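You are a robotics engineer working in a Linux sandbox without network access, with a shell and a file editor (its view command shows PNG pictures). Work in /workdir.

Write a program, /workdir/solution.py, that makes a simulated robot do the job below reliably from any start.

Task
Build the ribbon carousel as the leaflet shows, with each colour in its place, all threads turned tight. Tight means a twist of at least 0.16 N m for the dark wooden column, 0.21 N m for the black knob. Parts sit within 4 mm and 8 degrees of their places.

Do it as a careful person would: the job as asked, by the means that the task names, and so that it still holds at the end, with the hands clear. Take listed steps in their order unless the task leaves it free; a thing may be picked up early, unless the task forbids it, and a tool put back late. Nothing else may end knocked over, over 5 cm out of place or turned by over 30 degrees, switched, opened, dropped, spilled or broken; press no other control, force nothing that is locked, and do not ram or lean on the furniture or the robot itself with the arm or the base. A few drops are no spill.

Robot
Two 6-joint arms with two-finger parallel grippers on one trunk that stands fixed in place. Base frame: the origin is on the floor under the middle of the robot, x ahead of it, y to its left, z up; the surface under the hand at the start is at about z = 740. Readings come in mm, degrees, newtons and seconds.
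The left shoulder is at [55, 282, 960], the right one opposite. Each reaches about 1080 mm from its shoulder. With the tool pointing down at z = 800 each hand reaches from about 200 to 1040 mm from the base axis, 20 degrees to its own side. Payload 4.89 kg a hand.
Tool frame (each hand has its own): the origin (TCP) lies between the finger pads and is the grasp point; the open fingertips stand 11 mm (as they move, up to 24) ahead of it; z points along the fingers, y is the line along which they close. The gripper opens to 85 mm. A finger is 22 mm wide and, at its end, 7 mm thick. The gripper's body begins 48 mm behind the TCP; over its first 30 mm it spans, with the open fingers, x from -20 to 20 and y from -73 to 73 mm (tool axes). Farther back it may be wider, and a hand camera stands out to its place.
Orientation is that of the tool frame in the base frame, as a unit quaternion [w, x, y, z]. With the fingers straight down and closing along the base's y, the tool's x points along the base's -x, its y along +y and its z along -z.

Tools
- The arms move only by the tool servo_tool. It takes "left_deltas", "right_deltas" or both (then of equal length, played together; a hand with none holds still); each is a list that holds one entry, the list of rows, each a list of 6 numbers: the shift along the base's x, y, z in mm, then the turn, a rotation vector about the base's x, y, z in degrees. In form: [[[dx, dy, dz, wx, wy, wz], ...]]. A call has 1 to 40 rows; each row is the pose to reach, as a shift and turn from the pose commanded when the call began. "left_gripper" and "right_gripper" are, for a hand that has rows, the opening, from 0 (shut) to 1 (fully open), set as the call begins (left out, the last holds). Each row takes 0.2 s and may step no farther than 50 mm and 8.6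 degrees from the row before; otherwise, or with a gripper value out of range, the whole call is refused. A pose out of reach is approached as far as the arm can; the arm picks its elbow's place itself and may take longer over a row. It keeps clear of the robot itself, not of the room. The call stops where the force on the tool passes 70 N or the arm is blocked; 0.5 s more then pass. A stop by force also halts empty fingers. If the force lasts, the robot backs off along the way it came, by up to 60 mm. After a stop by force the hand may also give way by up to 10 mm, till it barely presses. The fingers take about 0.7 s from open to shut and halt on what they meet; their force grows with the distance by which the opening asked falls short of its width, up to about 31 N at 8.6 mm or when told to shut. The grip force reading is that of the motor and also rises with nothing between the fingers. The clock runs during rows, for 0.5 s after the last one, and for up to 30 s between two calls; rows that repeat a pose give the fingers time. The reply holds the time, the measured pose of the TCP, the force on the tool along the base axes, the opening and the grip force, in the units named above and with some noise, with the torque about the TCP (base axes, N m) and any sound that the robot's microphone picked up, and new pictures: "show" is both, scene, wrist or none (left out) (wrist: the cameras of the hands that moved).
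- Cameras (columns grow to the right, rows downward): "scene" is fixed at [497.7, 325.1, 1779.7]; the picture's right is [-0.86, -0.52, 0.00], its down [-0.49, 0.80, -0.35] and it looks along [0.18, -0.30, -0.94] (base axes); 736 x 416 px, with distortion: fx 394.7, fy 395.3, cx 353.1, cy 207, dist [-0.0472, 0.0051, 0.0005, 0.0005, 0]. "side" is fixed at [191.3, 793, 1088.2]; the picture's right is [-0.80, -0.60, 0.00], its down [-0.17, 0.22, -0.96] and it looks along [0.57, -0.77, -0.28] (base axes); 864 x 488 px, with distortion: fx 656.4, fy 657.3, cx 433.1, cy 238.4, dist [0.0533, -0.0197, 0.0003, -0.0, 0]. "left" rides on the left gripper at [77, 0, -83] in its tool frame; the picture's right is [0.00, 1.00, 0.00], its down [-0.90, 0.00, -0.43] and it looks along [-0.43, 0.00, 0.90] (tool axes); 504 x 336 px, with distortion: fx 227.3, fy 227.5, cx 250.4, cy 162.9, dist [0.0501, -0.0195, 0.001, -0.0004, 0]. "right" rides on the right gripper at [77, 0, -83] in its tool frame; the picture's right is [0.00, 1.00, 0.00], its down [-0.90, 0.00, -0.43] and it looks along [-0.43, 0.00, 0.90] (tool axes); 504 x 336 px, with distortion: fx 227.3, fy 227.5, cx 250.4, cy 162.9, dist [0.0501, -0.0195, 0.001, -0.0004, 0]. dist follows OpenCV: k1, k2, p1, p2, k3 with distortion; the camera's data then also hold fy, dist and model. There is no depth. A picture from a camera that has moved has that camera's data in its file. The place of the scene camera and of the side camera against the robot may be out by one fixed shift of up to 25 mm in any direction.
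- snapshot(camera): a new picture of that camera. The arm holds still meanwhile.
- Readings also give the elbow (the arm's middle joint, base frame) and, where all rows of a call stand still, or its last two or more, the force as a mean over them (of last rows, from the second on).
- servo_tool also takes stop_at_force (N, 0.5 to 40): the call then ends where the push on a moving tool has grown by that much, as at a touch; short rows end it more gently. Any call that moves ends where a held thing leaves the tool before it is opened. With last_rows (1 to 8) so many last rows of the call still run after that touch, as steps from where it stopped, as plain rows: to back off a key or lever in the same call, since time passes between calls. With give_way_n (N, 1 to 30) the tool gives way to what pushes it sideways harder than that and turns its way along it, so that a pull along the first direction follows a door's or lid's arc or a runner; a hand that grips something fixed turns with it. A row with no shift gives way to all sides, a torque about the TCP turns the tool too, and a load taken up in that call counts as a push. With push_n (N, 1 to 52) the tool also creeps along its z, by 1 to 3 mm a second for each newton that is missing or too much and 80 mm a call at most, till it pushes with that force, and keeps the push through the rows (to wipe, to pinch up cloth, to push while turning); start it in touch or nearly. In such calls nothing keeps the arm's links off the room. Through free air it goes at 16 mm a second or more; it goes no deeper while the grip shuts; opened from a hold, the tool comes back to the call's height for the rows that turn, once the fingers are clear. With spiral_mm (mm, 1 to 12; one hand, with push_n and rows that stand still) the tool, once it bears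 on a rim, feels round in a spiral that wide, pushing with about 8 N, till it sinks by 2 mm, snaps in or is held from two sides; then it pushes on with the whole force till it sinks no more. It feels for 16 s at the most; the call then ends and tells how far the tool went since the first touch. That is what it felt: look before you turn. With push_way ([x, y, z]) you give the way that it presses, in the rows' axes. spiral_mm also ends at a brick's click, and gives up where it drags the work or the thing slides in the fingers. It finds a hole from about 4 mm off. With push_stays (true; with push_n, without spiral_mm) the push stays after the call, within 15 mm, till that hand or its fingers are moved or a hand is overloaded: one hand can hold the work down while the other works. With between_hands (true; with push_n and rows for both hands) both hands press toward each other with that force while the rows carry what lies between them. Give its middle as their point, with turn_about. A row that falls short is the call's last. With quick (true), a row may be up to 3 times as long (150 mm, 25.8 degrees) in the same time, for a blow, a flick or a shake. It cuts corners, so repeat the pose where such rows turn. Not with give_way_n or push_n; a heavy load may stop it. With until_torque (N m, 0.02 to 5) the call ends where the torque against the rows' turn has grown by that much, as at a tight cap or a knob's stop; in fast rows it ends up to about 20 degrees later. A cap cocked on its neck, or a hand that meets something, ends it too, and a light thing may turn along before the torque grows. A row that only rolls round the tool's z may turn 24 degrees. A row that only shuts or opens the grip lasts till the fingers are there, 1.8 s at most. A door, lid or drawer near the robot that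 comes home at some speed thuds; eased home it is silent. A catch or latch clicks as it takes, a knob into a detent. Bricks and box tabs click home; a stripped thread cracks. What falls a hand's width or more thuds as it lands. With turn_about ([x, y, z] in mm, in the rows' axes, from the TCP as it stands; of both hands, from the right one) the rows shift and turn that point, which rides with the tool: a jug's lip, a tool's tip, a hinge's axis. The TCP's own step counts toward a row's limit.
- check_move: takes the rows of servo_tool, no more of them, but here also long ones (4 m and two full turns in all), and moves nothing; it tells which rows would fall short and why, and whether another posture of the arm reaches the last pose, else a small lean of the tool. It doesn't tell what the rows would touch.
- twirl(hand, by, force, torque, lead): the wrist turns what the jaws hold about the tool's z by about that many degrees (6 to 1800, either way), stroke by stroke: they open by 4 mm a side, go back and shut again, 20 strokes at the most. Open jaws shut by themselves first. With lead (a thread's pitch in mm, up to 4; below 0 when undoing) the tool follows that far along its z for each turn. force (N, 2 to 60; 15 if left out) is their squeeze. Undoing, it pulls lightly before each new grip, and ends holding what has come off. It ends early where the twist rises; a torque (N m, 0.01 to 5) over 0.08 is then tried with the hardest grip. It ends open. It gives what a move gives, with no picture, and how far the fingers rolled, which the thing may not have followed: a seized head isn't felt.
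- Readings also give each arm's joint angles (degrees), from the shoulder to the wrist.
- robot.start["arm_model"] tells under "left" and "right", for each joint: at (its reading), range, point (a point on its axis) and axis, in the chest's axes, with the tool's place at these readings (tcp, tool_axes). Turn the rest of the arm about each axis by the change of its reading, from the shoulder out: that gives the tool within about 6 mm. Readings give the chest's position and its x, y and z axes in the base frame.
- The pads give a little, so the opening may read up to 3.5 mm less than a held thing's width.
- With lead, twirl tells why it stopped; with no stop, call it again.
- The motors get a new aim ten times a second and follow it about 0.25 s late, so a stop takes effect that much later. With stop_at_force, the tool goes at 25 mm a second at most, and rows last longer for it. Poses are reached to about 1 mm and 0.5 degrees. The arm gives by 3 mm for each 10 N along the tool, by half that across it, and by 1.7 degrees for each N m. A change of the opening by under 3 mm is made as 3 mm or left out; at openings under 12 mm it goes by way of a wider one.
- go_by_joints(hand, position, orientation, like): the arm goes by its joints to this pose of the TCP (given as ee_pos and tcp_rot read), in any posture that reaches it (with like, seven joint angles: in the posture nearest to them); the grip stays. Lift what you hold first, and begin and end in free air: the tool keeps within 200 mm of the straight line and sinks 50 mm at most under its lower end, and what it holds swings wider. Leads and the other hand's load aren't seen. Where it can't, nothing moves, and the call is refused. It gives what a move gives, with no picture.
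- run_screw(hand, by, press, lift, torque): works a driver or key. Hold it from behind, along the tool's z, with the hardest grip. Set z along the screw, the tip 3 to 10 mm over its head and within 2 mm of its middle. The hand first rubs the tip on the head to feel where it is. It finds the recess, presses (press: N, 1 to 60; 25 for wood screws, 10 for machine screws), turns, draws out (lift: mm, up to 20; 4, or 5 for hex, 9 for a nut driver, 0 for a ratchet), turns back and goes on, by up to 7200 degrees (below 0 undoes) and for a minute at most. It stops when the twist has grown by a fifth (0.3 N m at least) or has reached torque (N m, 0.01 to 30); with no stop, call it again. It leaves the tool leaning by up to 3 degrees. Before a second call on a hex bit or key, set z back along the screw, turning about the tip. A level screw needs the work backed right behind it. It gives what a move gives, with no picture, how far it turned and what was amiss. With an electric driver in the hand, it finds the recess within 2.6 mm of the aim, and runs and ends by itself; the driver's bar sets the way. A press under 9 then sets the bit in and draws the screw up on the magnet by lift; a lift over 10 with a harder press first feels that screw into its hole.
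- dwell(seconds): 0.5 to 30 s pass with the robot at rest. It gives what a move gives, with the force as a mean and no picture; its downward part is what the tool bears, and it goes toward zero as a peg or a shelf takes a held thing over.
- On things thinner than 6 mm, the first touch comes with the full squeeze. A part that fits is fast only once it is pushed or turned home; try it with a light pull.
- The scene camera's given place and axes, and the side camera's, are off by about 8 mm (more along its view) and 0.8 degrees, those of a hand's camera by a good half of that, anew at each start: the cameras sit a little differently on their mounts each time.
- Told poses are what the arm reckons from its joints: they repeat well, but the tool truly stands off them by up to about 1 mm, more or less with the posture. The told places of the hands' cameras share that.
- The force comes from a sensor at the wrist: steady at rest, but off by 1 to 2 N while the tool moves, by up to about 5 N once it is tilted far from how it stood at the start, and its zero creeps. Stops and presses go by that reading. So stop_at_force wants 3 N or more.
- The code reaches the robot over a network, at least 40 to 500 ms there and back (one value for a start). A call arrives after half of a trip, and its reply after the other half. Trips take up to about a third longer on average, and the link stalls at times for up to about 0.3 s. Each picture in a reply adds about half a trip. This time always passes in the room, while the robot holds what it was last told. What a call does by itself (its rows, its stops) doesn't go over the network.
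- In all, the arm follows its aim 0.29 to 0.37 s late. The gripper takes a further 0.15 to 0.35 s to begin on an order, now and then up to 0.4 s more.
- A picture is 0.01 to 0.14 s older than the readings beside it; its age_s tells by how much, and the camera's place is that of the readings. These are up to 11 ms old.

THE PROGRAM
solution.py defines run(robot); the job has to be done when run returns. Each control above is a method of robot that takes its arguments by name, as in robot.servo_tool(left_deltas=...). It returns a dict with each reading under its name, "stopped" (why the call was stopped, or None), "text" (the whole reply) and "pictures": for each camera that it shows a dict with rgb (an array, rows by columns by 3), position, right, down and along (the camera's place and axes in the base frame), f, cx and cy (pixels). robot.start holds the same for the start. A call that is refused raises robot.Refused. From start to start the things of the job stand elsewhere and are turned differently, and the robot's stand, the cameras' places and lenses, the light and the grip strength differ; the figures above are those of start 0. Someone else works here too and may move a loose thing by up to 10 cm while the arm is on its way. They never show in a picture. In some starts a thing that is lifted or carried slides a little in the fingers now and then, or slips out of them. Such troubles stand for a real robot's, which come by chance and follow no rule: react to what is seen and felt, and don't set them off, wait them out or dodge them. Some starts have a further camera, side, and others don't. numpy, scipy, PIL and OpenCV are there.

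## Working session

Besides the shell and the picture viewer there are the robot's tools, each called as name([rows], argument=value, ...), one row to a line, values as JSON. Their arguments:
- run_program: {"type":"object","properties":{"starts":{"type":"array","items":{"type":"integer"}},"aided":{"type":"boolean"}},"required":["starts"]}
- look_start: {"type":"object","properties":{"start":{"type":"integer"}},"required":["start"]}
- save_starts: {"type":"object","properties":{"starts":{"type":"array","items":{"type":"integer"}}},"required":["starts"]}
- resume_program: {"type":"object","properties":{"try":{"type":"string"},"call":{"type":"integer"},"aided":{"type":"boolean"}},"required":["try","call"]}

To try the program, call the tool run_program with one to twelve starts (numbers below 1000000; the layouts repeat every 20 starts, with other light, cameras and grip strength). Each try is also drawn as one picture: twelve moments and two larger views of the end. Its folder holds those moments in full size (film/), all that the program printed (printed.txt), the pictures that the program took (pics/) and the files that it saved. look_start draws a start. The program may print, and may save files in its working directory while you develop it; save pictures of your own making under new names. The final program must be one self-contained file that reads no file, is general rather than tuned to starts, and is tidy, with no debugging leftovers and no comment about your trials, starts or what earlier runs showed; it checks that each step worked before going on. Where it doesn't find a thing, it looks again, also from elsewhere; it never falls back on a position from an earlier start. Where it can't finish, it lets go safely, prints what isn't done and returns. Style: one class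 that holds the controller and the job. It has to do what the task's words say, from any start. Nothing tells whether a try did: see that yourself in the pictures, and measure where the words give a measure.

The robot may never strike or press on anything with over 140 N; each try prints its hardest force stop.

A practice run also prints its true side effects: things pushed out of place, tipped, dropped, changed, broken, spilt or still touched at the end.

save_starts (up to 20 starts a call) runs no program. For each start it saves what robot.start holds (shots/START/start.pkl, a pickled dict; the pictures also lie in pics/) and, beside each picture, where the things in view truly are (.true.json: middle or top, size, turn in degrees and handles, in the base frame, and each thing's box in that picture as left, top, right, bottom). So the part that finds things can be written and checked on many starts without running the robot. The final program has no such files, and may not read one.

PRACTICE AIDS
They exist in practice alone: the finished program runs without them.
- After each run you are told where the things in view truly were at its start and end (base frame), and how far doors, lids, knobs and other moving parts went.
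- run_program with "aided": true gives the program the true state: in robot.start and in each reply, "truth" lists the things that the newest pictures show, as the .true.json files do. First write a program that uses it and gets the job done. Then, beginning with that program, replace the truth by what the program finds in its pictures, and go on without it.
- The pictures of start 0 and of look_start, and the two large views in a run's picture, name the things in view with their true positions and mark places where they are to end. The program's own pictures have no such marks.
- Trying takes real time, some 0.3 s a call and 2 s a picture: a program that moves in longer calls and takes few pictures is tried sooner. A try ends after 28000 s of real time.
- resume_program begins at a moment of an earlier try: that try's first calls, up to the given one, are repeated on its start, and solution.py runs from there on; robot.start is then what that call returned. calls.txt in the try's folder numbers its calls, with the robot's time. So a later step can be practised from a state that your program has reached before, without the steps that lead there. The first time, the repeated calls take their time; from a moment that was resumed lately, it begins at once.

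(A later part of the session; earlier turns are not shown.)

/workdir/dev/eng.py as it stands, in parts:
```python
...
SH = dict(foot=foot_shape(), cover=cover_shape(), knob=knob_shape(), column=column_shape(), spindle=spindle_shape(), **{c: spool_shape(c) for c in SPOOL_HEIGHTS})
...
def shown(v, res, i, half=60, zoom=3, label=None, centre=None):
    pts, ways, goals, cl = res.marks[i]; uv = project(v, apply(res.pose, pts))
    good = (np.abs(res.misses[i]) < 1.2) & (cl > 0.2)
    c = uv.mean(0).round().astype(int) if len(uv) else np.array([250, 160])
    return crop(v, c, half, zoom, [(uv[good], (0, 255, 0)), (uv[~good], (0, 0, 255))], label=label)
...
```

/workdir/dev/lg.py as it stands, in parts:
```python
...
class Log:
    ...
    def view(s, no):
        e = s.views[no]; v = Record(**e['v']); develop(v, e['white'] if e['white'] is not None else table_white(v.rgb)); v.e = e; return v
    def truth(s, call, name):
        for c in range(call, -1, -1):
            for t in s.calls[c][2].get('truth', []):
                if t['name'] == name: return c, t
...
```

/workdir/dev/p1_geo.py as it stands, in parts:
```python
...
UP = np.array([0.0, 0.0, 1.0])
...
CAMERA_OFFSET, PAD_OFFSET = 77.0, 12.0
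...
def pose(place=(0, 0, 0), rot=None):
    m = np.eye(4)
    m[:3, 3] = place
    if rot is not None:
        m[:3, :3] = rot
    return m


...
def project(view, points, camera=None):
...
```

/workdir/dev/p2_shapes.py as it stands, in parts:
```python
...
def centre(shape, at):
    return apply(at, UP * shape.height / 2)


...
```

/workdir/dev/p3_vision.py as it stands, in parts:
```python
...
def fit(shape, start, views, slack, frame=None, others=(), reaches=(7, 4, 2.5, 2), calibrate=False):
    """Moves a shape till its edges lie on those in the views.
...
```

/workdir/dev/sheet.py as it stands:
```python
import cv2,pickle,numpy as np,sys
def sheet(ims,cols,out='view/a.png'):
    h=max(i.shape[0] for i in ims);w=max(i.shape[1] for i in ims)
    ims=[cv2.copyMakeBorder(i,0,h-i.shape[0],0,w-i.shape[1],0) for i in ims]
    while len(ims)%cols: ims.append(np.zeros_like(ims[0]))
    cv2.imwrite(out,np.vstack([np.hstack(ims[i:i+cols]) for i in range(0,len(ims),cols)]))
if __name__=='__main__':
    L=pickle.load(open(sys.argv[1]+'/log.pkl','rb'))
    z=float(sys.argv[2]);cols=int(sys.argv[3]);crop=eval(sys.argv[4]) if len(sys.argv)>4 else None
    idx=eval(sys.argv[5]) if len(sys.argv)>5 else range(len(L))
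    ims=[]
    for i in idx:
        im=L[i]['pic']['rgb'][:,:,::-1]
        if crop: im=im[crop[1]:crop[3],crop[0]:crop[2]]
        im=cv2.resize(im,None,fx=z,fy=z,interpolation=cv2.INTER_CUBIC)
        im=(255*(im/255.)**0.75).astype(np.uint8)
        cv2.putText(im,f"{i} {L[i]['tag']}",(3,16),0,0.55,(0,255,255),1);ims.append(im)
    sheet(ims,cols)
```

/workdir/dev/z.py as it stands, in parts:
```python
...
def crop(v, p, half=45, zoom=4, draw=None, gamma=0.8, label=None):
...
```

```bash
cd /workdir && cat dev/lg.py dev/eng.py && for s in 60 63 66 67 68 69 70 71 73 75 76 79; do echo "== $s"; grep -E "twist" runs/014_start$s/events.txt | awk '{printf "%s:%s(%s) ", substr($3,1,1), $(NF-2), $(NF-3)} END {print ""}'; done
```

```text
from eng import *
np.set_printoptions(precision=2, suppress=True, linewidth=200)
class Log:
    def __init__(s, run):
        d = pickle.load(open(f'/workdir/runs/{run}/log.pkl', 'rb')); s.views = d['views']; s.calls = d['calls']; s.fits = d['fits']; s.run = run
    def view(s, no):
        e = s.views[no]; v = Record(**e['v']); develop(v, e['white'] if e['white'] is not None else table_white(v.rgb)); v.e = e; return v
    def truth(s, call, name):
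        for c in range(call, -1, -1):
            for t in s.calls[c][2].get('truth', []):
                if t['name'] == name: return c, t
    def show(s, a, b, hand='right'):
        for i in range(a, min(b, len(s.calls))):
            st, names, r = s.calls[i]
            w, x, y, z = r[hand + '_tcp_rot']; yl = yaw_and_lean(Rotation.from_quat([x, y, z, w]).as_matrix())
            print(i, round(r['time_s']), '<'.join(n for n in names[1:5] if n not in ('drive',)), r[hand + '_ee_pos'], round(yl[0], 1), yl[1][:2].round(1), 'F', r[hand + '_force'], 'o', r[hand + '_opening'], (r.get('stopped') or '')[:50])
    def fitsof(s, a, b):
        for n, vs, st, p, sup, cnt in s.fits:
            if a <= s.views[vs[-1]]['call'] <= b: print(n, vs, 'c', s.views[vs[-1]]['call'], st[:3, 3], '->', p[:3, 3], 'yaw %.1f tilt %.1f' % (bearing(p[:3, 0]), tilt(p)), sup, cnt)
import sys; sys.path.insert(0, '/workdir/dev')
exec(''.join(open(f'/workdir/dev/{n}.py').read() for n in ('p1_geo', 'p2_shapes', 'p3_vision')))
import pickle, os, time
inverse = inv
from geo import CAMERA_PLACE, CAMERA_AXES
from ds import d9, d11, S9, S11
from z import crop
from sheet import sheet
SH = dict(foot=foot_shape(), cover=cover_shape(), knob=knob_shape(), column=column_shape(), spindle=spindle_shape(), **{c: spool_shape(c) for c in SPOOL_HEIGHTS})
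def shape_of(n): return SH['spindle' if n.startswith('spindle') else n]
def prep(V):
    w = {c: np.mean([table_white(v.rgb) for v in V if v.cam == c and v.tag == 'survey'], 0) for c in ('left', 'right')}
    for v in V: develop(v, w[v.cam])
    return V
def true_pose(v, n):
    t = v.truth[n]; c = np.array(t['centre'], float); sh = shape_of(n)
    if n == 'cover': return pose([*(c - 13.5 * heading(t['yaw'] + 90))[:2], t['foot_top_z'][0]], turn((0, 0, t['yaw'] + 90)))
    if n == 'foot': return pose([c[0], c[1], 740], turn((0, 0, t['yaw'] + 90)))
    return pose([c[0], c[1], t['foot_top_z'][0] if t['tilt'] < 2 else c[2] - sh.height / 2])
def shown(v, res, i, half=60, zoom=3, label=None, centre=None):
    pts, ways, goals, cl = res.marks[i]; uv = project(v, apply(res.pose, pts))
    good = (np.abs(res.misses[i]) < 1.2) & (cl > 0.2)
    c = uv.mean(0).round().astype(int) if len(uv) else np.array([250, 160])
    return crop(v, c, half, zoom, [(uv[good], (0, 255, 0)), (uv[~good], (0, 0, 255))], label=label)
def calibrated9(s):
    V = prep(d9(s))
    for cam in ('right', 'left'):
        C = [v for v in V if v.cam == cam and v.tag == 'calib']
        r = fit(SH['foot'], true_pose(C[0], 'foot'), C, (10, 10, 0, 0, 0, 5), reaches=(12, 7, 4, 2.5, 2), calibrate=True)
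        for v in V:
            if v.cam == cam: v.camera = v.tool @ pose(CAMERA_PLACE, CAMERA_AXES) @ r.seat
    return V
== 60
d:0.04(129.95) d:-0.12(8.83) d:0.18(3.55) d:0.24(-0.57) d:0.23(-1.83) d:0.27(-3.78) b:0.02(129.95) b:-0.07(49.69) b:0.17(44.16) b:0.24(38.07) b:0.25(34.19) b:0.33(30.85) b:0.34(29.55) 
== 63
d:0.02(130.1) d:-0.1(10.21) d:0.15(4.59) d:0.2(0.11) d:0.2(-2.29) d:0.21(-4.36) d:0.21(-6.07) d:0.23(-7.8) d:0.26(-9.52) b:0.02(130.05) b:-0.06(53.23) b:0.16(47.54) b:0.27(41.84) b:0.22(39.01) b:0.29(34.19) b:0.29(32.52) b:0.3(30.85) b:0.25(29.55) b:0.23(25.77) b:0.21(21.56) b:0.06(15.98) b:0.32(10.55) b:0.36(8.95) 
== 66
d:0.02(130.1) d:-0.19(9.29) d:0.25(4.13) b:0.04(129.79) b:-0.05(52.46) b:0.18(46.92) b:0.25(40.86) b:0.3(36.36) b:0.28(34.19) b:0.33(31.47) b:0.36(30.27) 
== 67
d:0.03(130.1) d:-0.11(10.91) d:0.21(5.39) d:0.23(3.21) d:0.22(1.38) d:0.27(-0.23) b:0.04(130.1) b:-0.06(55.28) b:0.17(49.54) b:0.21(43.79) b:0.18(37.7) b:0.25(31.8) b:0.25(27.66) b:0.24(23.54) b:0.31(19.11) b:0.34(17.38) b:0.34(16.33) b:0.35(14.7) 
== 68
d:0.01(129.95) d:-0.07(7.45) d:0.15(1.83) d:0.2(-2.52) d:0.21(-4.36) d:0.19(-6.07) d:0.19(-8.49) d:0.23(-10.67) d:0.22(-11.93) d:0.27(-13.55) b:0.01(129.84) b:-0.15(48.16) b:0.04(42.2) b:0.17(36.25) b:0.21(30.27) b:0.21(25.65) b:0.25(21.32) b:0.28(18.19) b:0.3(16.33) b:0.32(15.06) 
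== 69
d:0.02(129.84) d:-0.14(5.84) d:0.15(0.46) d:0.17(-4.36) d:0.23(-7.91) d:0.21(-9.52) d:0.21(-11.25) d:0.22(-12.86) d:0.21(-14.14) d:0.23(-16.33) d:0.21(-17.49) d:0.21(-19.34) d:0.28(-21.43) b:-0.0(129.95) b:-0.1(51.03) b:0.14(45.65) b:0.23(39.52) b:0.26(36.47) b:0.24(34.3) b:0.21(31.47) b:0.16(27.41) b:0.01(20.87) b:0.29(15.51) b:0.33(14.01) 
== 70
d:0.01(130.2) d:-0.14(8.15) d:0.18(2.75) d:0.2(-0.11) d:0.22(-2.41) d:0.26(-3.9) b:0.03(129.95) b:-0.07(51.59) b:0.12(46.16) b:0.21(40.24) b:0.23(34.08) b:0.29(29.43) b:0.25(27.18) b:0.21(23.43) b:0.18(17.36) b:0.32(11.48) b:0.34(10.21) b:0.33(8.6) b:0.36(7.11) 
== 71
d:0.01(130.1) d:-0.16(7.45) d:0.17(2.06) d:0.21(-0.92) d:0.24(-2.64) d:0.24(-4.01) b:0.0(129.84) b:-0.13(46.52) b:0.16(40.86) b:0.19(34.91) b:0.27(30.02) b:0.27(28.38) b:0.3(26.82) b:0.33(25.18) 
== 73
d:0.03(129.84) d:-0.09(6.65) d:0.13(0.69) d:0.23(-4.93) d:0.23(-6.19) d:0.23(-7.57) d:0.24(-9.18) d:0.24(-10.91) d:0.22(-11.93) d:0.25(-13.67) d:0.24(-15.4) d:0.25(-16.68) d:0.31(-18.19) 
== 75
d:0.03(129.84) d:-0.15(6.77) d:0.19(1.38) d:0.22(-1.83) d:0.17(-3.55) d:0.21(-7.45) d:0.26(-9.64) b:0.01(130.2) b:-0.07(55.13) b:0.04(49.18) b:0.15(43.43) b:0.2(37.7) b:0.18(32.63) b:0.26(26.6) b:0.26(24.24) b:0.27(21.45) b:0.32(19.45) 
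== 76
d:-0.0(130.1) d:-0.11(8.6) d:0.18(3.09) d:0.19(0.92) d:0.21(-0.92) d:0.23(-2.18) d:0.2(-4.01) d:0.25(-5.16) b:0.0(129.95) b:-0.1(48.16) b:0.18(42.56) b:0.22(36.98) b:0.26(32.99) b:0.27(30.74) b:0.3(28.96) b:0.28(27.88) b:0.32(26.35) 
== 79
d:0.0(130.2) d:-0.14(7.91) d:0.2(2.41) d:0.23(0.57) d:0.22(-0.69) d:0.27(-2.41) b:-0.01(130.1) b:-0.01(129.95) b:-0.11(-10.44) b:0.14(-16.1) b:0.19(-21.9) b:0.23(-26.35) b:0.26(-29.18) b:0.27(-30.85) b:0.29(-32.52) b:0.31(-33.83) 
```

```bash
cd /workdir && for s in 60 63 66 67 68 69 71 75 76; do echo "== $s"; grep -E "black knob" runs/014_start$s/events.txt | grep -v twist | cut -c1-190; done
```

```text
== 60
 891 c477 black knob: begin
 898 c481 black knob: take yaw/lean -0.0 [ 0. -0.  0.] pitch 0.0 open 47.5 at [ 577.82 -398.78  738.79] tilt 0.0
 918 c492 black knob: load moved [-0.5  -0.09  0.32] [ 0.   -6.99 -0.  ] 0.63 view 136
 921 c494 black knob: tip dark wooden column [-0.2 -0.2] (np.float64(0.7), 18)
 930 c499 black knob: lower True  off [ 0.93 -0.05  1.44] tilt 0.13 yaw -0.46
 936 c503 black knob: confirm True [-0.23 -0.04  5.33] tilt 0.02 (np.float64(0.76), 63) foot [np.float64(0.96)] [711.57  70.35] -0.57
1100 c570 black knob: confirm True [-0.43 -0.28 -0.79] tilt 0.01 (np.float64(0.8), 61) foot [np.float64(0.93)] [711.87  70.28] -0.71
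== 63
 876 c472 black knob: begin
 883 c476 black knob: take yaw/lean 0.0 [-4.73 -2.37  0.  ] pitch 0.0 open 47.5 at [ 540.18 -127.39  740.81] tilt 5.29
 901 c487 black knob: load moved [-0.77  0.05  0.42] [ 0.  -7.2 -0. ] 0.69 view 129
 904 c489 black knob: tip dark wooden column [-0.45  0.02] (np.float64(0.59), 12)
 923 c496 black knob: load moved [-0.16  0.01 -1.48] [ 0.   -0.13  0.  ] 0.7 view 132
 923 c496 black knob: lower True spiral off [ 1.71 -0.05 -0.39] tilt 1.6 yaw -1.72
 930 c500 black knob: confirm True [ 0.05 -0.12  5.07] tilt 0.01 (np.float64(0.84), 60) foot [np.float64(0.89)] [601.82  80.16] 58.06
1124 c595 black knob: confirm True [-0.33  0.11 -1.82] tilt 0.01 (np.float64(0.83), 58) foot [np.float64(0.9)] [602.03  80.08] 57.85
== 66
 889 c449 black knob: begin
 896 c453 black knob: take yaw/lean -0.0 [ 0. -0.  0.] pitch 0.0 open 47.5 at [ 716.78 -230.61  745.52] tilt 0.0
 917 c464 black knob: load moved [-0.52  0.03  0.26] [ -0.   -14.85   0.  ] 0.66 view 130
 920 c466 black knob: tip dark wooden column [-0.08  0.08] (np.float64(0.72), 13)
 939 c473 black knob: lower False spiral off [ 1.2  -0.51  2.2 ] tilt 0.81 yaw -1.16
 948 c478 black knob: tip dark wooden column [-0.19  0.36] (np.float64(0.71), 12)
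 966 c485 black knob: lower True spiral off [-0.53 -0.07 -0.76] tilt 0.36 yaw -16.23
 973 c489 black knob: confirm True [0.04 0.23 5.46] tilt 0.01 (np.float64(0.79), 64) foot [np.float64(0.94)] [791.42 -35.12] 89.54
1135 c560 black knob: confirm True [-0.3   0.19 -1.64] tilt 0.0 (np.float64(0.77), 61) foot [np.float64(0.92)] [791.31 -35.26] 89.34
== 67
 744 c460 black knob: begin
 751 c464 black knob: take yaw/lean 29.63 [ 1.08 -1.9   0.  ] pitch 90.0 open 47.5 at [ 474.64 -444.04  757.2 ] tilt 92.18
 775 c478 black knob: set_down [ 584.62 -312.55  761.75] [ 0.5  -0.87 -0.  ]
 784 c483 black knob: take yaw/lean -58.16 [48.31 30.    0.  ] pitch 35.0 open 47.5 at [ 585.09 -313.02  764.31] tilt 91.86
 798 c492 black knob: load moved [-3.43  0.2   3.94] [-0.05 -0.06 -0.  ] 0.55 view 133
 805 c494 black knob: NOTE right hand out of reach, approached as far as the arm can row 17 (row 17: the arm would meet the other arm; short by 42.0 mm and 6.0 degrees)
 805 c494 black knob: TROUBLE the right hand did not get where it should
 805 c494 black knob: begin
 811 c498 black knob: tip dark wooden column [ 0.55 -0.37] (np.float64(0.58), 14)
 829 c505 black knob: load moved [0. 0. 0.] [0. 0. 0.] 0.4 view 137
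 829 c505 black knob: lower True spiral off [ 4.48  0.56 -1.72] tilt 0.24 yaw 7.21
 835 c509 black knob: confirm True [-0.14 -0.25  5.61] tilt 0.01 (np.float64(0.79), 64) foot [np.float64(0.92)] [710.87 -47.86] 111.85
 999 c596 black knob: confirm True [-0.26 -0.04 -1.18] tilt 0.02 (np.float64(0.74), 62) foot [np.float64(0.9)] [710.89 -47.81] 111.66
== 68
1014 c513 black knob: begin
1023 c517 black knob: take yaw/lean -0.0 [ 0. -0.  0.] pitch 0.0 open 47.5 at [ 852.24 -301.88  743.89] tilt 0.0
1046 c530 black knob: tip dark wooden column [-0.5  -0.76] (np.float64(0.72), 13)
1051 c533 black knob: load moved [-0.25 -0.02 -0.35] [-0.   -7.03  0.  ] 0.62 view 149
1068 c536 black knob: NOTE right hand out of reach, approached as far as the arm can row 3 (row 3: joint 3 at its end (1 is at the shoulder); short by 0.0 mm and 0.0 degrees)
1069 c537 black knob: lower True spiral off [ 0.4   0.61 -1.57] tilt 0.2 yaw -2.98
1072 c539 black knob: NOTE right hand out of reach, approached as far as the arm can row 1 (row 1: joint 3 at its end (1 is at the shoulder); short by 7.0 mm and 0.0 degrees)
1072 c539 black knob: TROUBLE the right hand did not get where it should
1072 c539 black knob: begin
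1079 c542 black knob: confirm True [-0.16  0.42  5.65] tilt 0.01 (np.float64(0.74), 63) foot [np.float64(0.93)] [774.98  81.75] -2.83
1264 c621 black knob: confirm True [-0.45  0.13 -0.58] tilt 0.01 (np.float64(0.8), 61) foot [np.float64(0.91)] [775.23  80.31] -3.72
== 69
 876 c501 black knob: begin
 882 c505 black knob: take yaw/lean -0.0 [ 0. -0.  0.] pitch 0.0 open 47.5 at [ 474.98 -243.77  744.97] tilt 0.0
 900 c516 black knob: load moved [-0.47  0.04 -0.23] [-0.01 -7.01  0.  ] 0.63 view 133
 903 c518 black knob: tip dark wooden column [0.49 0.02] (np.float64(0.45), 20)
 912 c523 black knob: lower True  off [ 0.6  -0.07 -0.17] tilt 0.2 yaw 1.84
 918 c527 black knob: confirm True [-0.16  0.33  5.69] tilt 0.01 (np.float64(0.8), 67) foot [np.float64(0.93)] [553.08  93.23] 106.82
1091 c610 black knob: confirm True [-0.23  0.44 -0.68] tilt 0.01 (np.float64(0.75), 64) foot [np.float64(0.95)] [552.9   93.53] 106.73
== 71
 916 c479 black knob: begin
 924 c483 black knob: take yaw/lean -80.15 [3.   0.52 0.  ] pitch 90.0 open 47.5 at [578.15 -76.37 753.82] tilt 86.96
 957 c498 black knob: set_down [ 637.99 -214.68  762.34] [ 0.5  -0.87 -0.  ]
 966 c503 black knob: take yaw/lean -58.98 [45.74 27.5   0.  ] pitch 35.0 open 47.5 at [ 637.52 -215.36  761.11] tilt 88.38
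 984 c512 black knob: load moved [-0.85 -0.04  1.94] [-0.    0.65  0.  ] 0.62 view 142
 990 c514 black knob: NOTE right hand out of reach, approached as far as the arm can row 16 (row 16: the arm would meet the other arm; short by 7.0 mm and 1.0 degrees)
 990 c514 black knob: TROUBLE the right hand did not get where it should
 990 c514 black knob: begin
 998 c518 black knob: tip dark wooden column [0.32 0.15] (np.float64(0.52), 18)
1017 c525 black knob: lower True spiral off [ 4.16  0.02 -1.19] tilt 0.89 yaw -4.95
1024 c529 black knob: confirm True [-0.    0.12  5.26] tilt 0.01 (np.float64(0.72), 70) foot [np.float64(0.94)] [677.69  82.22] -20.11
1187 c600 black knob: confirm True [-0.11 -0.03 -2.01] tilt 0.0 (np.float64(0.74), 67) foot [np.float64(0.94)] [677.69  82.24] -20.11
== 75
 786 c464 black knob: begin
 795 c468 black knob: take yaw/lean -0.0 [ 0. -0.  0.] pitch 0.0 open 47.5 at [ 717.18 -269.47  745.44] tilt 0.0
 814 c479 black knob: load moved [-0.25 -0.05 -0.57] [ 0.   -6.94 -0.  ] 0.58 view 129
 817 c481 black knob: tip dark wooden column [0.3  0.22] (np.float64(0.65), 15)
 820 c484 black knob: load moved [ 0.86  0.   -0.98] [-0.   -0.14 -0.  ] 0.64 view 131
 832 c488 black knob: load moved [ 0.51  0.02 -0.52] [ 0.   -7.03 -0.  ] 0.65 view 132
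 832 c488 black knob: lower True spiral off [ 0.72 -0.55  0.26] tilt 7.43 yaw -7.24
 838 c492 black knob: confirm True [-0.    0.43  6.  ] tilt 0.02 (np.float64(0.8), 67) foot [np.float64(0.87)] [574.1 104.9] 142.95
1002 c571 black knob: confirm True [-0.03  0.42 -0.58] tilt 0.01 (np.float64(0.89), 65) foot [np.float64(0.88)] [573.82 105.1 ] 142.82
== 76
 883 c469 black knob: begin
 890 c473 black knob: take yaw/lean -0.0 [ 0. -0.  0.] pitch 0.0 open 47.5 at [ 756.84 -181.06  745.49] tilt 0.0
 909 c484 black knob: load moved [-0.4  -0.13 -0.43] [ 0.01 -6.93 -0.  ] 0.7 view 129
 912 c486 black knob: tip dark wooden column [-0.48 -0.38] (np.float64(0.65), 12)
 922 c492 black knob: lower True  off [ 0.25 -0.09 -0.03] tilt 0.48 yaw -4.93
 928 c496 black knob: confirm True [ 0.03 -0.03  4.97] tilt 0.01 (np.float64(0.78), 62) foot [np.float64(0.94)] [773.06 -17.19] -65.34
1106 c571 black knob: confirm True [ 0.07 -0.2  -0.71] tilt 0.01 (np.float64(0.86), 60) foot [np.float64(0.87)] [773.16 -17.25] -65.45
```

```bash
cd /workdir/dev && cat z.py sheet.py && cat > k1.py <<'E'
from lg import *
ims=[]
for s,no in ((60,136),(63,129),(66,130),(69,133),(75,129),(76,129),(67,133),(71,142)):
    L=Log(f'014_start{s}'); v=L.view(no); e=v.e
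    at=v.tool@e['held']
    r=fit(SH['knob'],at,[v],(0.7,0.3,4,0.3,1,0),v.tool@pose(PAD_OFFSET*UP))
    print(s,r.support,r.count,(inv(v.tool)@r.pose)[:3,3])
    c=project(v,centre(SH['knob'],at)).round().astype(int)
    v.rgb=np.clip(255*(v.rgb/255.)**0.55,0,255).astype(np.uint8)
    ims.append(shown(v,r,0,50,4,str(s)))
sheet(ims,4)
E
python k1.py
```

```text
from ds import *
from sheet import sheet
def crop(v, p, half=45, zoom=4, draw=None, gamma=0.8, label=None):
    c = project(v, np.array(p, float)).round().astype(int) if len(p) == 3 else np.array(p)
    im = cv2.copyMakeBorder(v.rgb[:, :, ::-1], 400, 400, 400, 400, 0); c = np.clip(c, -200, 700)
    im = im[c[1] + 400 - half:c[1] + 400 + half, c[0] + 400 - half:c[0] + 400 + half]
    im = (255 * (cv2.resize(im, None, fx=zoom, fy=zoom, interpolation=cv2.INTER_CUBIC) / 255.) ** gamma).astype(np.uint8)
    for pts, col in draw or []:
        for q in (np.reshape(pts, (-1, 2)) - c + half + 0.5) * zoom - 0.5:
            if abs(q).max() < 3000: cv2.circle(im, tuple((q * 8).round().astype(int)), 8, col, -1, cv2.LINE_AA, 3)
    if label: cv2.putText(im, label, (3, 14), 0, 0.45, (0, 255, 255), 1)
    return im
if __name__ == '__main__':
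    ims = []
    for s in (41, 36):
        V = {v.tag: v for v in d11(s)}
        def at(v, n, z=None): t = v.truth[n]; return [*t['centre'][:2], z or t['foot_top_z'][1]]
        v = V['column over']; f = v.truth['foot']
        ims += [crop(v, np.array(at(v, 'foot', 765)) + [-60, 0, 0])]
        v = V['spindle1 v2']; ims += [crop(v, at(v, 'spindle1', 850))]
        v = V['red placed']; ims += [crop(v, np.array(at(v, 'red', 860)))]
        v = V['knob v2']; ims += [crop(v, at(v, 'knob'))]
        v = V['knob target']; ims += [crop(v, at(v, 'foot', 880))]
        v = V['knob lifted']; ims += [crop(v, at(v, 'knob'))]
        v = V['column v2']; ims += [crop(v, at(v, 'column', 850))]
        v = V['cover target']; ims += [crop(v, at(v, 'green', 880))]
    sheet(ims, 4, '/workdir/view/a.png')
import cv2,pickle,numpy as np,sys
def sheet(ims,cols,out='view/a.png'):
    h=max(i.shape[0] for i in ims);w=max(i.shape[1] for i in ims)
    ims=[cv2.copyMakeBorder(i,0,h-i.shape[0],0,w-i.shape[1],0) for i in ims]
    while len(ims)%cols: ims.append(np.zeros_like(ims[0]))
    cv2.imwrite(out,np.vstack([np.hstack(ims[i:i+cols]) for i in range(0,len(ims),cols)]))
if __name__=='__main__':
    L=pickle.load(open(sys.argv[1]+'/log.pkl','rb'))
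    z=float(sys.argv[2]);cols=int(sys.argv[3]);crop=eval(sys.argv[4]) if len(sys.argv)>4 else None
    idx=eval(sys.argv[5]) if len(sys.argv)>5 else range(len(L))
    ims=[]
    for i in idx:
        im=L[i]['pic']['rgb'][:,:,::-1]
        if crop: im=im[crop[1]:crop[3],crop[0]:crop[2]]
        im=cv2.resize(im,None,fx=z,fy=z,interpolation=cv2.INTER_CUBIC)
        im=(255*(im/255.)**0.75).astype(np.uint8)
        cv2.putText(im,f"{i} {L[i]['tag']}",(3,16),0,0.55,(0,255,255),1);ims.append(im)
    sheet(ims,cols)
60 0.4698857557765583 78 [-0.1  -0.07 30.45]
63 0.5456564072779017 75 [-0.46  0.06 29.87]
66 0.5601193243404545 80 [-0.02  0.12 30.3 ]
69 0.5258228258690035 84 [ 0.5  -0.13 29.48]
75 0.5224916597568027 83 [ 0.03 -0.11 29.57]
76 0.5608839121384271 74 [ 0.44 -0.14 29.5 ]
67 0.49847544595910065 79 [ 8.46 -0.03 27.75]
71 0.6153964012049996 87 [ 7.85 -0.04 29.46]
```

```bash
cd /workdir/dev && ls view ../view 2>/dev/null | head; sed -i "s#out='view/a.png'#out='/workdir/view/a.png'#" sheet.py && python k1.py >/dev/null
```

```text
../view:
a.png
ref.png
scenes0.png
scenes10.png
sides.png
```

View /workdir/view/a.png

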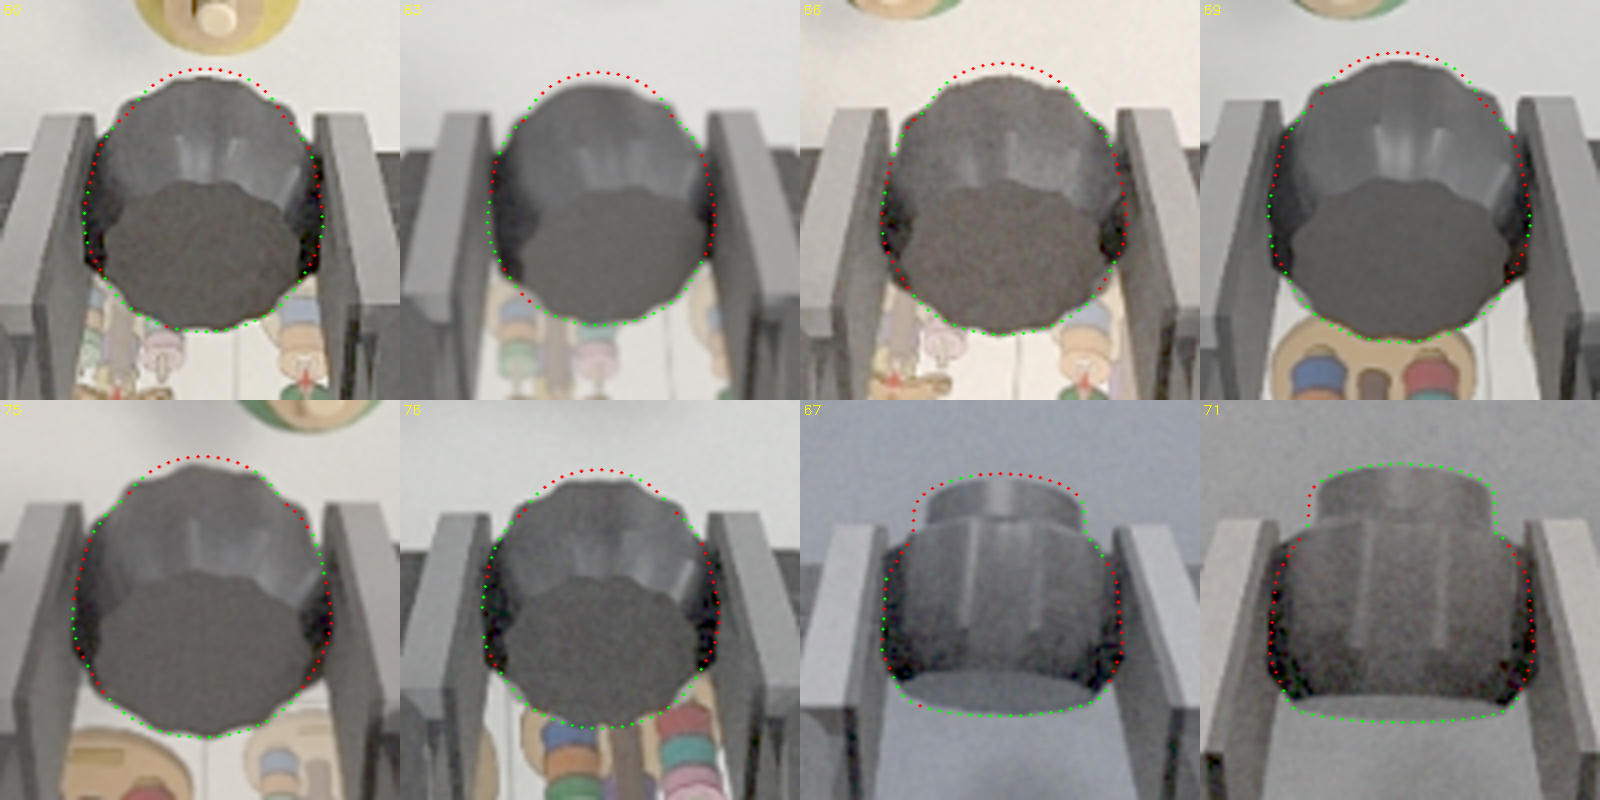

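```bash
cd /workdir && for s in 70 73 79; do echo "== $s"; grep -E "black knob" runs/014_start$s/events.txt | grep -v twist | cut -c1-170; done
```

```text
== 70
 840 c472 black knob: begin
 846 c476 black knob: take yaw/lean -0.0 [ 0. -0.  0.] pitch 0.0 open 47.5 at [ 622.97 -247.79  744.9 ] tilt 0.0
 863 c487 black knob: load moved [-0.82 -0.    0.29] [-0.  -7.2  0. ] 0.65 view 134
 866 c489 black knob: tip dark wooden column [-0.24 -0.55] (np.float64(0.61), 13)
 870 c492 black knob: load moved [ 0.7   0.   -0.84] [ 0.   -6.78 -0.  ] 0.66 view 136
 884 c496 black knob: load moved [ 1.27 -0.09 -1.4 ] [-0.   -0.05  0.  ] 0.72 view 137
 884 c496 black knob: lower False spiral off [1.89 0.34 2.68] tilt 0.27 yaw 0.12
 891 c501 black knob: tip dark wooden column [-0.35 -0.48] (np.float64(0.56), 13)
 895 c504 black knob: load moved [ 0.97 -0.03 -0.98] [ 0.   -0.13  0.  ] 0.74 view 140
 905 c508 black knob: load moved [-0.47 -0.    0.08] [ 0.   -7.01 -0.  ] 0.73 view 141
 905 c508 black knob: lower False spiral off [3.22 0.04 3.6 ] tilt 6.64 yaw 1.04
 913 c513 black knob: tip dark wooden column [ 0.08 -0.36] (np.float64(0.58), 14)
 933 c520 black knob: lower False spiral off [5.47 1.67 4.58] tilt 0.5 yaw 0.47
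 945 c526 black knob: set_down [504.86 192.44 750.52] [-0. -0.  1.]
 945 c526 black knob: TROUBLE the black knob would not go into its place
 945 c526 black knob: begin
 955 c533 black knob: confirm False [-0.04  0.02  3.46] tilt 0.0 (np.float64(0.07), 61) foot [np.float64(0.92), np.float64(0.91), np.float64(0.94)] [732.64 -64.46] 106.08
 955 c533 black knob: confirm False [-0.34 -0.04  4.15] tilt 0.0 (np.float64(0.08), 64) foot [np.float64(0.92), np.float64(0.91), np.float64(0.94)] [732.64 -64.46] 106.08
 955 c533 black knob: confirm False [0.03 0.03 3.36] tilt 0.0 (np.float64(0.05), 64) foot [np.float64(0.92), np.float64(0.91), np.float64(0.94)] [732.64 -64.46] 106.08
 991 c553 black knob: take yaw/lean -0.0 [ 0. -0.  0.] pitch 0.0 open 47.5 at [505.63 166.13 740.47] tilt 0.0
1005 c562 black knob: TROUBLE the fingers missed the black knob
1005 c562 black knob: begin
1018 c571 black knob: take yaw/lean -88.88 [-2.01 -0.04  0.  ] pitch 90.0 open 47.5 at [541.65 178.45 754.7 ] tilt 87.99
1047 c585 black knob: set_down [ 582.67 -325.32  760.7 ] [1. 0. 0.]
1054 c590 black knob: take yaw/lean 0.12 [-0.11 52.69  0.  ] pitch 35.0 open 47.5 at [ 581.13 -325.53  761.95] tilt 87.69
1083 c605 black knob: set_down [618.48 314.2  745.44] [-0.  0.  1.]
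1090 c610 black knob: take yaw/lean 15.42 [  3.19 -11.57   0.  ] pitch 12.0 open 47.5 at [616.46 314.16 745.21] tilt 0.0
1092 c611 black knob: NOTE right hand out of reach, approached as far as the arm can row 1 (row 1: the arm would meet the other arm; short by 4.0 mm and 3.0 degrees)
1092 c611 black knob: TROUBLE the right hand did not get where it should
1092 c611 black knob: begin
1102 c616 black knob: take yaw/lean 0.42 [ 0. -0.  0.] pitch 0.0 open 47.5 at [616.05 314.89 744.47] tilt 0.0
1120 c627 black knob: load moved [-0.54 -0.05 -0.17] [ 0.01 -7.03 -0.  ] 0.65 view 178
1123 c629 black knob: tip dark wooden column [-0.67  0.02] (np.float64(0.61), 12)
1139 c636 black knob: lower True spiral off [ 1.62  0.4  -0.42] tilt 1.32 yaw 0.8
1145 c640 black knob: confirm True [0.15 0.14 5.89] tilt 0.01 (np.float64(0.81), 61) foot [np.float64(0.91)] [732.11 -64.18] 105.79
1320 c731 black knob: confirm True [ 0.1   0.49 -0.21] tilt 0.01 (np.float64(0.86), 59) foot [np.float64(0.91)] [732.53 -64.22] 106.02
== 73
 789 c500 black knob: begin
 794 c504 black knob: take yaw/lean -107.07 [ 54.83 -16.84   0.  ] pitch 35.0 open 47.5 at [559.85 -82.6  758.89] tilt 92.36
 810 c513 black knob: load moved [-0.93  0.05  7.73] [-0.   -6.89  0.  ] 0.51 view 133
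 818 c515 black knob: NOTE right hand out of reach, approached as far as the arm can row 20 (row 20: the arm would meet the other arm; short by 9.0 mm and 3.0 degrees)
 818 c515 black knob: TROUBLE the right hand did not get where it should
 818 c515 black knob: begin
 821 c517 black knob: load moved [0. 0. 0.] [0. 0. 0.] 0.4 view 134
 824 c519 black knob: tip dark wooden column [-0.05  0.37] (np.float64(0.7), 18)
 827 c522 black knob: load moved [-0.09 -0.06  0.79] [ 0.02 -7.3  -0.  ] 0.53 view 136
 831 c524 black knob: lower True  off [-0.16  0.61  1.27] tilt 0.15 yaw 5.71
 840 c532 black knob: confirm False [-0.09 -0.29  3.01] tilt 0.0 (np.float64(0.05), 62) foot [np.float64(0.93), np.float64(0.91), np.float64(0.91)] [664.3   99.73] -84.36
 840 c532 black knob: confirm False [-0.06 -0.43  3.3 ] tilt 0.0 (np.float64(0.06), 66) foot [np.float64(0.93), np.float64(0.91), np.float64(0.91)] [664.3   99.73] -84.36
 840 c532 black knob: confirm False [0.02 0.13 4.05] tilt 0.0 (np.float64(0.09), 65) foot [np.float64(0.93), np.float64(0.91), np.float64(0.91)] [664.3   99.73] -84.36
 840 c532 black knob: TROUBLE the black knob does not sit in its place
 840 c532 black knob: begin
 847 c538 black knob: confirm False [-0.04 -0.15  3.48] tilt 0.0 (np.float64(0.05), 62) foot [np.float64(0.93), np.float64(0.91), np.float64(0.91)] [664.22  99.63] -84.0
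 847 c538 black knob: confirm False [-0.07 -0.51  2.82] tilt 0.0 (np.float64(0.07), 67) foot [np.float64(0.93), np.float64(0.91), np.float64(0.91)] [664.22  99.63] -84.0
 847 c538 black knob: confirm False [0.09 0.08 3.48] tilt 0.0 (np.float64(0.09), 65) foot [np.float64(0.93), np.float64(0.91), np.float64(0.91)] [664.22  99.63] -84.0
 868 c552 black knob: take yaw/lean -61.66 [49.76 26.84  0.  ] pitch 35.0 open 47.5 at [558.63 -24.   758.3 ] tilt 91.54
 881 c559 black knob: TROUBLE the fingers did not get round the black knob
 881 c559 black knob: begin
 890 c564 black knob: take yaw/lean -0.0 [ 0. -0.  0.] pitch 0.0 open 47.5 at [565.26 -35.35 741.89] tilt 0.0
 908 c577 black knob: tip dark wooden column [-0.32  0.05] (np.float64(0.61), 18)
 911 c580 black knob: load moved [-0.48 -0.26  0.53] [ 0.02 -6.92 -0.  ] 0.74 view 158
 933 c584 black knob: lower False spiral off [-1.27 -1.71  5.8 ] tilt 0.38 yaw 5.86
 940 c589 black knob: tip dark wooden column [0.17 0.13] (np.float64(0.57), 18)
 964 c596 black knob: lower False spiral off [-0.87 -2.5   6.16] tilt 0.51 yaw 5.74
 971 c601 black knob: tip dark wooden column [-0.21  0.16] (np.float64(0.7), 18)
 995 c608 black knob: lower False spiral off [-1.14 -1.65  6.31] tilt 0.64 yaw 5.39
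1007 c614 black knob: set_down [ 650.32 -197.36  746.23] [0. 0. 1.]
1007 c614 black knob: TROUBLE the black knob would not go into its place
1007 c614 black knob: begin
1016 c621 black knob: confirm False [ 0.17 -0.33  3.31] tilt 0.0 (np.float64(0.05), 62) foot [np.float64(0.93), np.float64(0.92), np.float64(0.92)] [664.15  99.86] -84.33
1016 c621 black knob: confirm False [ 0.19 -0.29  3.43] tilt 0.0 (np.float64(0.08), 65) foot [np.float64(0.93), np.float64(0.92), np.float64(0.92)] [664.15  99.86] -84.33
1016 c621 black knob: confirm False [-0.1   0.07  4.08] tilt 0.0 (np.float64(0.08), 64) foot [np.float64(0.93), np.float64(0.92), np.float64(0.92)] [664.15  99.86] -84.33
1036 c635 black knob: take yaw/lean -40.39 [-0.69 -0.81  0.  ] pitch 90.0 open 47.5 at [ 639.58 -193.32  754.7 ] tilt 88.93
1040 c638 black knob: TROUBLE the black knob has moved
1040 c638 black knob: begin
1052 c647 black knob: take yaw/lean -48.51 [39.66 35.08  0.  ] pitch 35.0 open 47.5 at [ 720.83 -137.48  760.72] tilt 87.95
1065 c656 black knob: load moved [-0.42  0.07  1.51] [-0.01  0.28  0.  ] 0.6 view 185
1072 c658 black knob: NOTE right hand out of reach, approached as far as the arm can row 16 (row 16: the arm would meet the other arm; short by 5.0 mm and 1.0 degrees)
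1072 c658 black knob: TROUBLE the right hand did not get where it should
1073 c659 black knob: NOTE right hand out of reach, approached as far as the arm can row 1 (row 1: the arm would meet the other arm; short by 34.0 mm and 7.0 degrees)
1074 c660 black knob: NOTE right hand out of reach, approached as far as the arm can row 1 (row 1: the arm would meet the other arm; short by 34.0 mm and 6.0 degrees)
== 79
 886 c460 black knob: begin
 894 c464 black knob: take yaw/lean -93.19 [54.09 -3.02  0.  ] pitch 35.0 open 47.5 at [ 433.56 -303.88  756.57] tilt 89.17
 901 c466 black knob: TROUBLE the right hand did not get where it should
 901 c466 black knob: begin
 911 c471 black knob: take yaw/lean -0.0 [ 0. -0.  0.] pitch 0.0 open 47.5 at [ 432.01 -316.31  741.54] tilt 0.0
 931 c482 black knob: load moved [-0.9 -0.  -1.5] [ 0.   -7.12 -0.  ] 0.52 view 131
 934 c484 black knob: tip dark wooden column [0.26 0.31] (np.float64(0.65), 18)
 938 c487 black knob: load moved [ 0.59  0.09 -0.56] [ 0.01 -6.98 -0.  ] 0.59 view 133
 961 c491 black knob: lower False spiral off [ 1.75 -0.16  7.68] tilt 0.07 yaw -2.19
 966 c494 black knob: load moved [-0.58  0.07  0.52] [  0.   -15.07  -0.  ] 0.56 view 135
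 969 c496 black knob: tip dark wooden column [-0.27  0.14] (np.float64(0.52), 18)
 974 c499 black knob: load moved [-0.28  0.04 -1.03] [ 0.   -7.01 -0.  ] 0.64 view 137
 987 c503 black knob: load moved [-0.38  0.   -1.09] [  0.   -15.03  -0.  ] 0.68 view 138
 987 c503 black knob: lower False spiral off [4.3  2.66 8.22] tilt 14.29 yaw -1.33
 993 c506 black knob: load moved [-0.05  0.02 -0.08] [-0.   -6.88  0.  ] 0.7 view 139
 996 c508 black knob: tip dark wooden column [-0.29  0.53] (np.float64(0.61), 18)
1003 c512 black knob: NOTE right hand out of reach, approached as far as the arm can row 1 (row 1: joint 3 at its end (1 is at the shoulder); short by 6.0 mm and 1.0 degr
1014 c515 black knob: NOTE right hand out of reach, approached as far as the arm can row 3 (row 3: joint 3 at its end (1 is at the shoulder); short by 0.0 mm and 0.0 degr
1015 c516 black knob: load moved [ 0.28 -0.02  0.02] [-0.    6.98 -0.  ] 0.67 view 142
1015 c516 black knob: lower True spiral off [-6.22  2.26  0.15] tilt 7.36 yaw -15.54
1019 c518 black knob: NOTE right hand out of reach, approached as far as the arm can row 1 (row 1: joint 3 at its end (1 is at the shoulder); short by 18.0 mm and 0.0 deg
1019 c518 black knob: TROUBLE the right hand did not get where it should
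1019 c518 black knob: begin
1020 c519 black knob: NOTE right hand out of reach, approached as far as the arm can row 1 (row 1: joint 3 at its end (1 is at the shoulder); short by 10.0 mm and 0.0 deg
1032 c525 black knob: confirm False [-0.1  -0.    3.46] tilt 0.0 (np.float64(0.16), 61) foot [np.float64(0.94), np.float64(0.95), np.float64(0.89)] [626.37  49.41] -121.3
1032 c525 black knob: confirm False [-0.25  0.65  3.44] tilt 0.0 (np.float64(0.21), 64) foot [np.float64(0.94), np.float64(0.95), np.float64(0.89)] [626.37  49.41] -121.3
1032 c525 black knob: confirm False [ 0.02 -0.06  2.22] tilt 0.0 (np.float64(0.17), 65) foot [np.float64(0.94), np.float64(0.95), np.float64(0.89)] [626.37  49.41] -121.3
1038 c529 black knob: take yaw/lean -1.33 [ 0. -0.  0.] pitch 0.0 open 47.5 at [619.74  51.28 878.09] tilt 0.0
1053 c538 black knob: load moved [-0.77  0.02 -0.58] [-0.01 -7.17  0.  ] 0.68 view 150
1056 c540 black knob: tip dark wooden column [-0.64  0.12] (np.float64(0.57), 18)
1072 c547 black knob: load moved [-0.42  0.02  0.45] [-0.   -6.99  0.  ] 0.67 view 153
1072 c547 black knob: lower True spiral off [-1.28  1.   -3.87] tilt 6.56 yaw -1.38
1079 c551 black knob: confirm True [-0.07 -0.13  0.66] tilt 0.02 (np.float64(0.81), 60) foot [np.float64(0.94)] [626.65  49.36] -121.21
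1243 c607 black knob: TROUBLE the black knob turns without coming tight
1243 c607 black knob: begin
1246 c609 black knob: confirm True [0.16 0.12 4.36] tilt 0.0 (np.float64(0.77), 62) foot [np.float64(0.93)] [626.41  49.57] -121.09
1376 c672 black knob: confirm True [-0.25 -0.2  -2.01] tilt 0.01 (np.float64(0.83), 59) foot [np.float64(0.89)] [626.28  49.24] -121.21
```

```bash
cd /workdir/dev && cat > k2.py <<'E'
from lg import *
import sys
ims=[]
for s in map(int,sys.argv[1:]):
    L=Log(f'014_start{s}')
    for no,e in enumerate(L.views):
        if e['stage']=='black knob' and e['v']['fr'] in('locate',) :
            v=L.view(no); t=L.truth(e['call'],'knob')
            if t is None: continue
            c,t=t
            v.rgb=np.clip(255*(v.rgb/255.)**0.6,0,255).astype(np.uint8)
            ims.append(crop(v,t['centre'],33,3,label=f"{s} v{no} t{t['tilt']} z{t['centre'][2]}"))
print(len(ims)); sheet(ims,8)
E
python k2.py 67 70 71 73 79 63
```

```text
0Traceback (most recent call last):
  File "/workdir/dev/k2.py", line 13, in <module>
    print(len(ims)); sheet(ims,8)
                     ~~~~~^^^^^^^
  File "/workdir/dev/sheet.py", line 3, in sheet
    h=max(i.shape[0] for i in ims);w=max(i.shape[1] for i in ims)
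ValueError: max() iterable argument is empty
```

View /workdir/view/a.png

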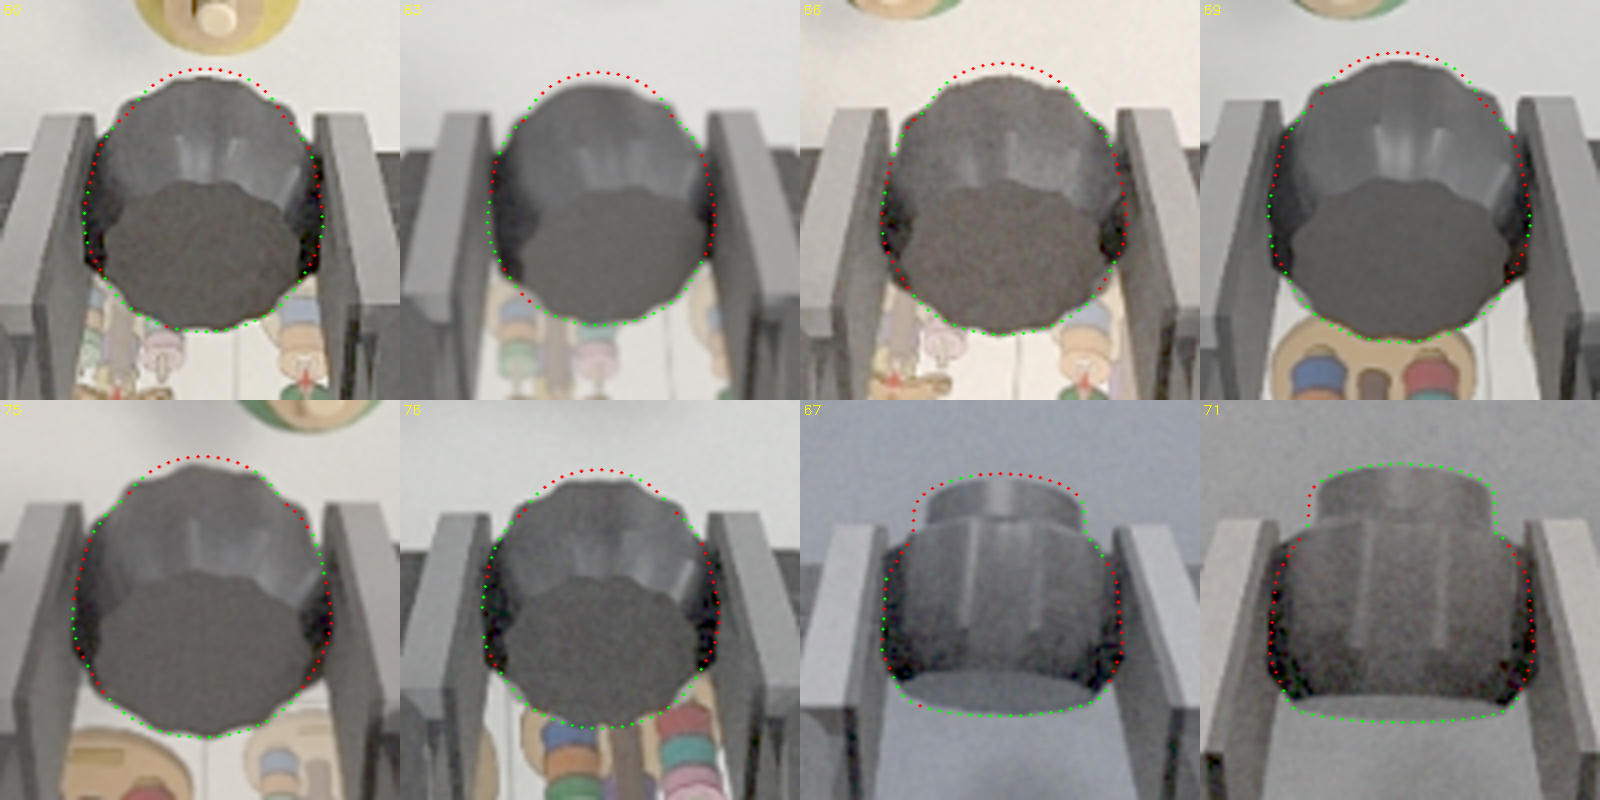

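```bash
cd /workdir/dev && python - <<'E'
from lg import *
L=Log('014_start67')
for no,e in enumerate(L.views):
    if e['stage']=='black knob': print(no,e['v']['fr'],e['call'],[t['name'] for t in e['truth'] if 'knob' in t['name']],end='; ')
print([t for t in L.views[127]['truth'] if 'knob' in t['name']])
E
```

```text
125 locate 462 ['black knob']; 126 locate 464 ['black knob']; 127 take 467 ['black knob']; 128 take 470 ['black knob']; 129 locate 481 ['black knob']; 130 locate 483 ['black knob']; 131 take 486 ['black knob']; 132 take 489 ['black knob']; 133 stand_up 492 ['black knob']; 134 look_at_foot 496 ['black knob']; 135 peg_tip 498 ['black knob']; 136 insert 501 ['black knob']; 137 lower 505 ['black knob']; 138 confirm 509 ['black knob']; 139 confirm 596 ['black knob']; [{'name': 'black knob', 'centre': [464.0, -451.0, 756.0], 'size': [32.0, 32.0, 25.0], 'yaw': -59.0, 'tilt': 90, 'foot_top_z': [734.0, 778.0]}]
```

```bash
cd /workdir/dev && sed -i "s/'knob')/'black knob')/" k2.py && python k2.py 67 70 71 73 79 63
```

```text
48
```

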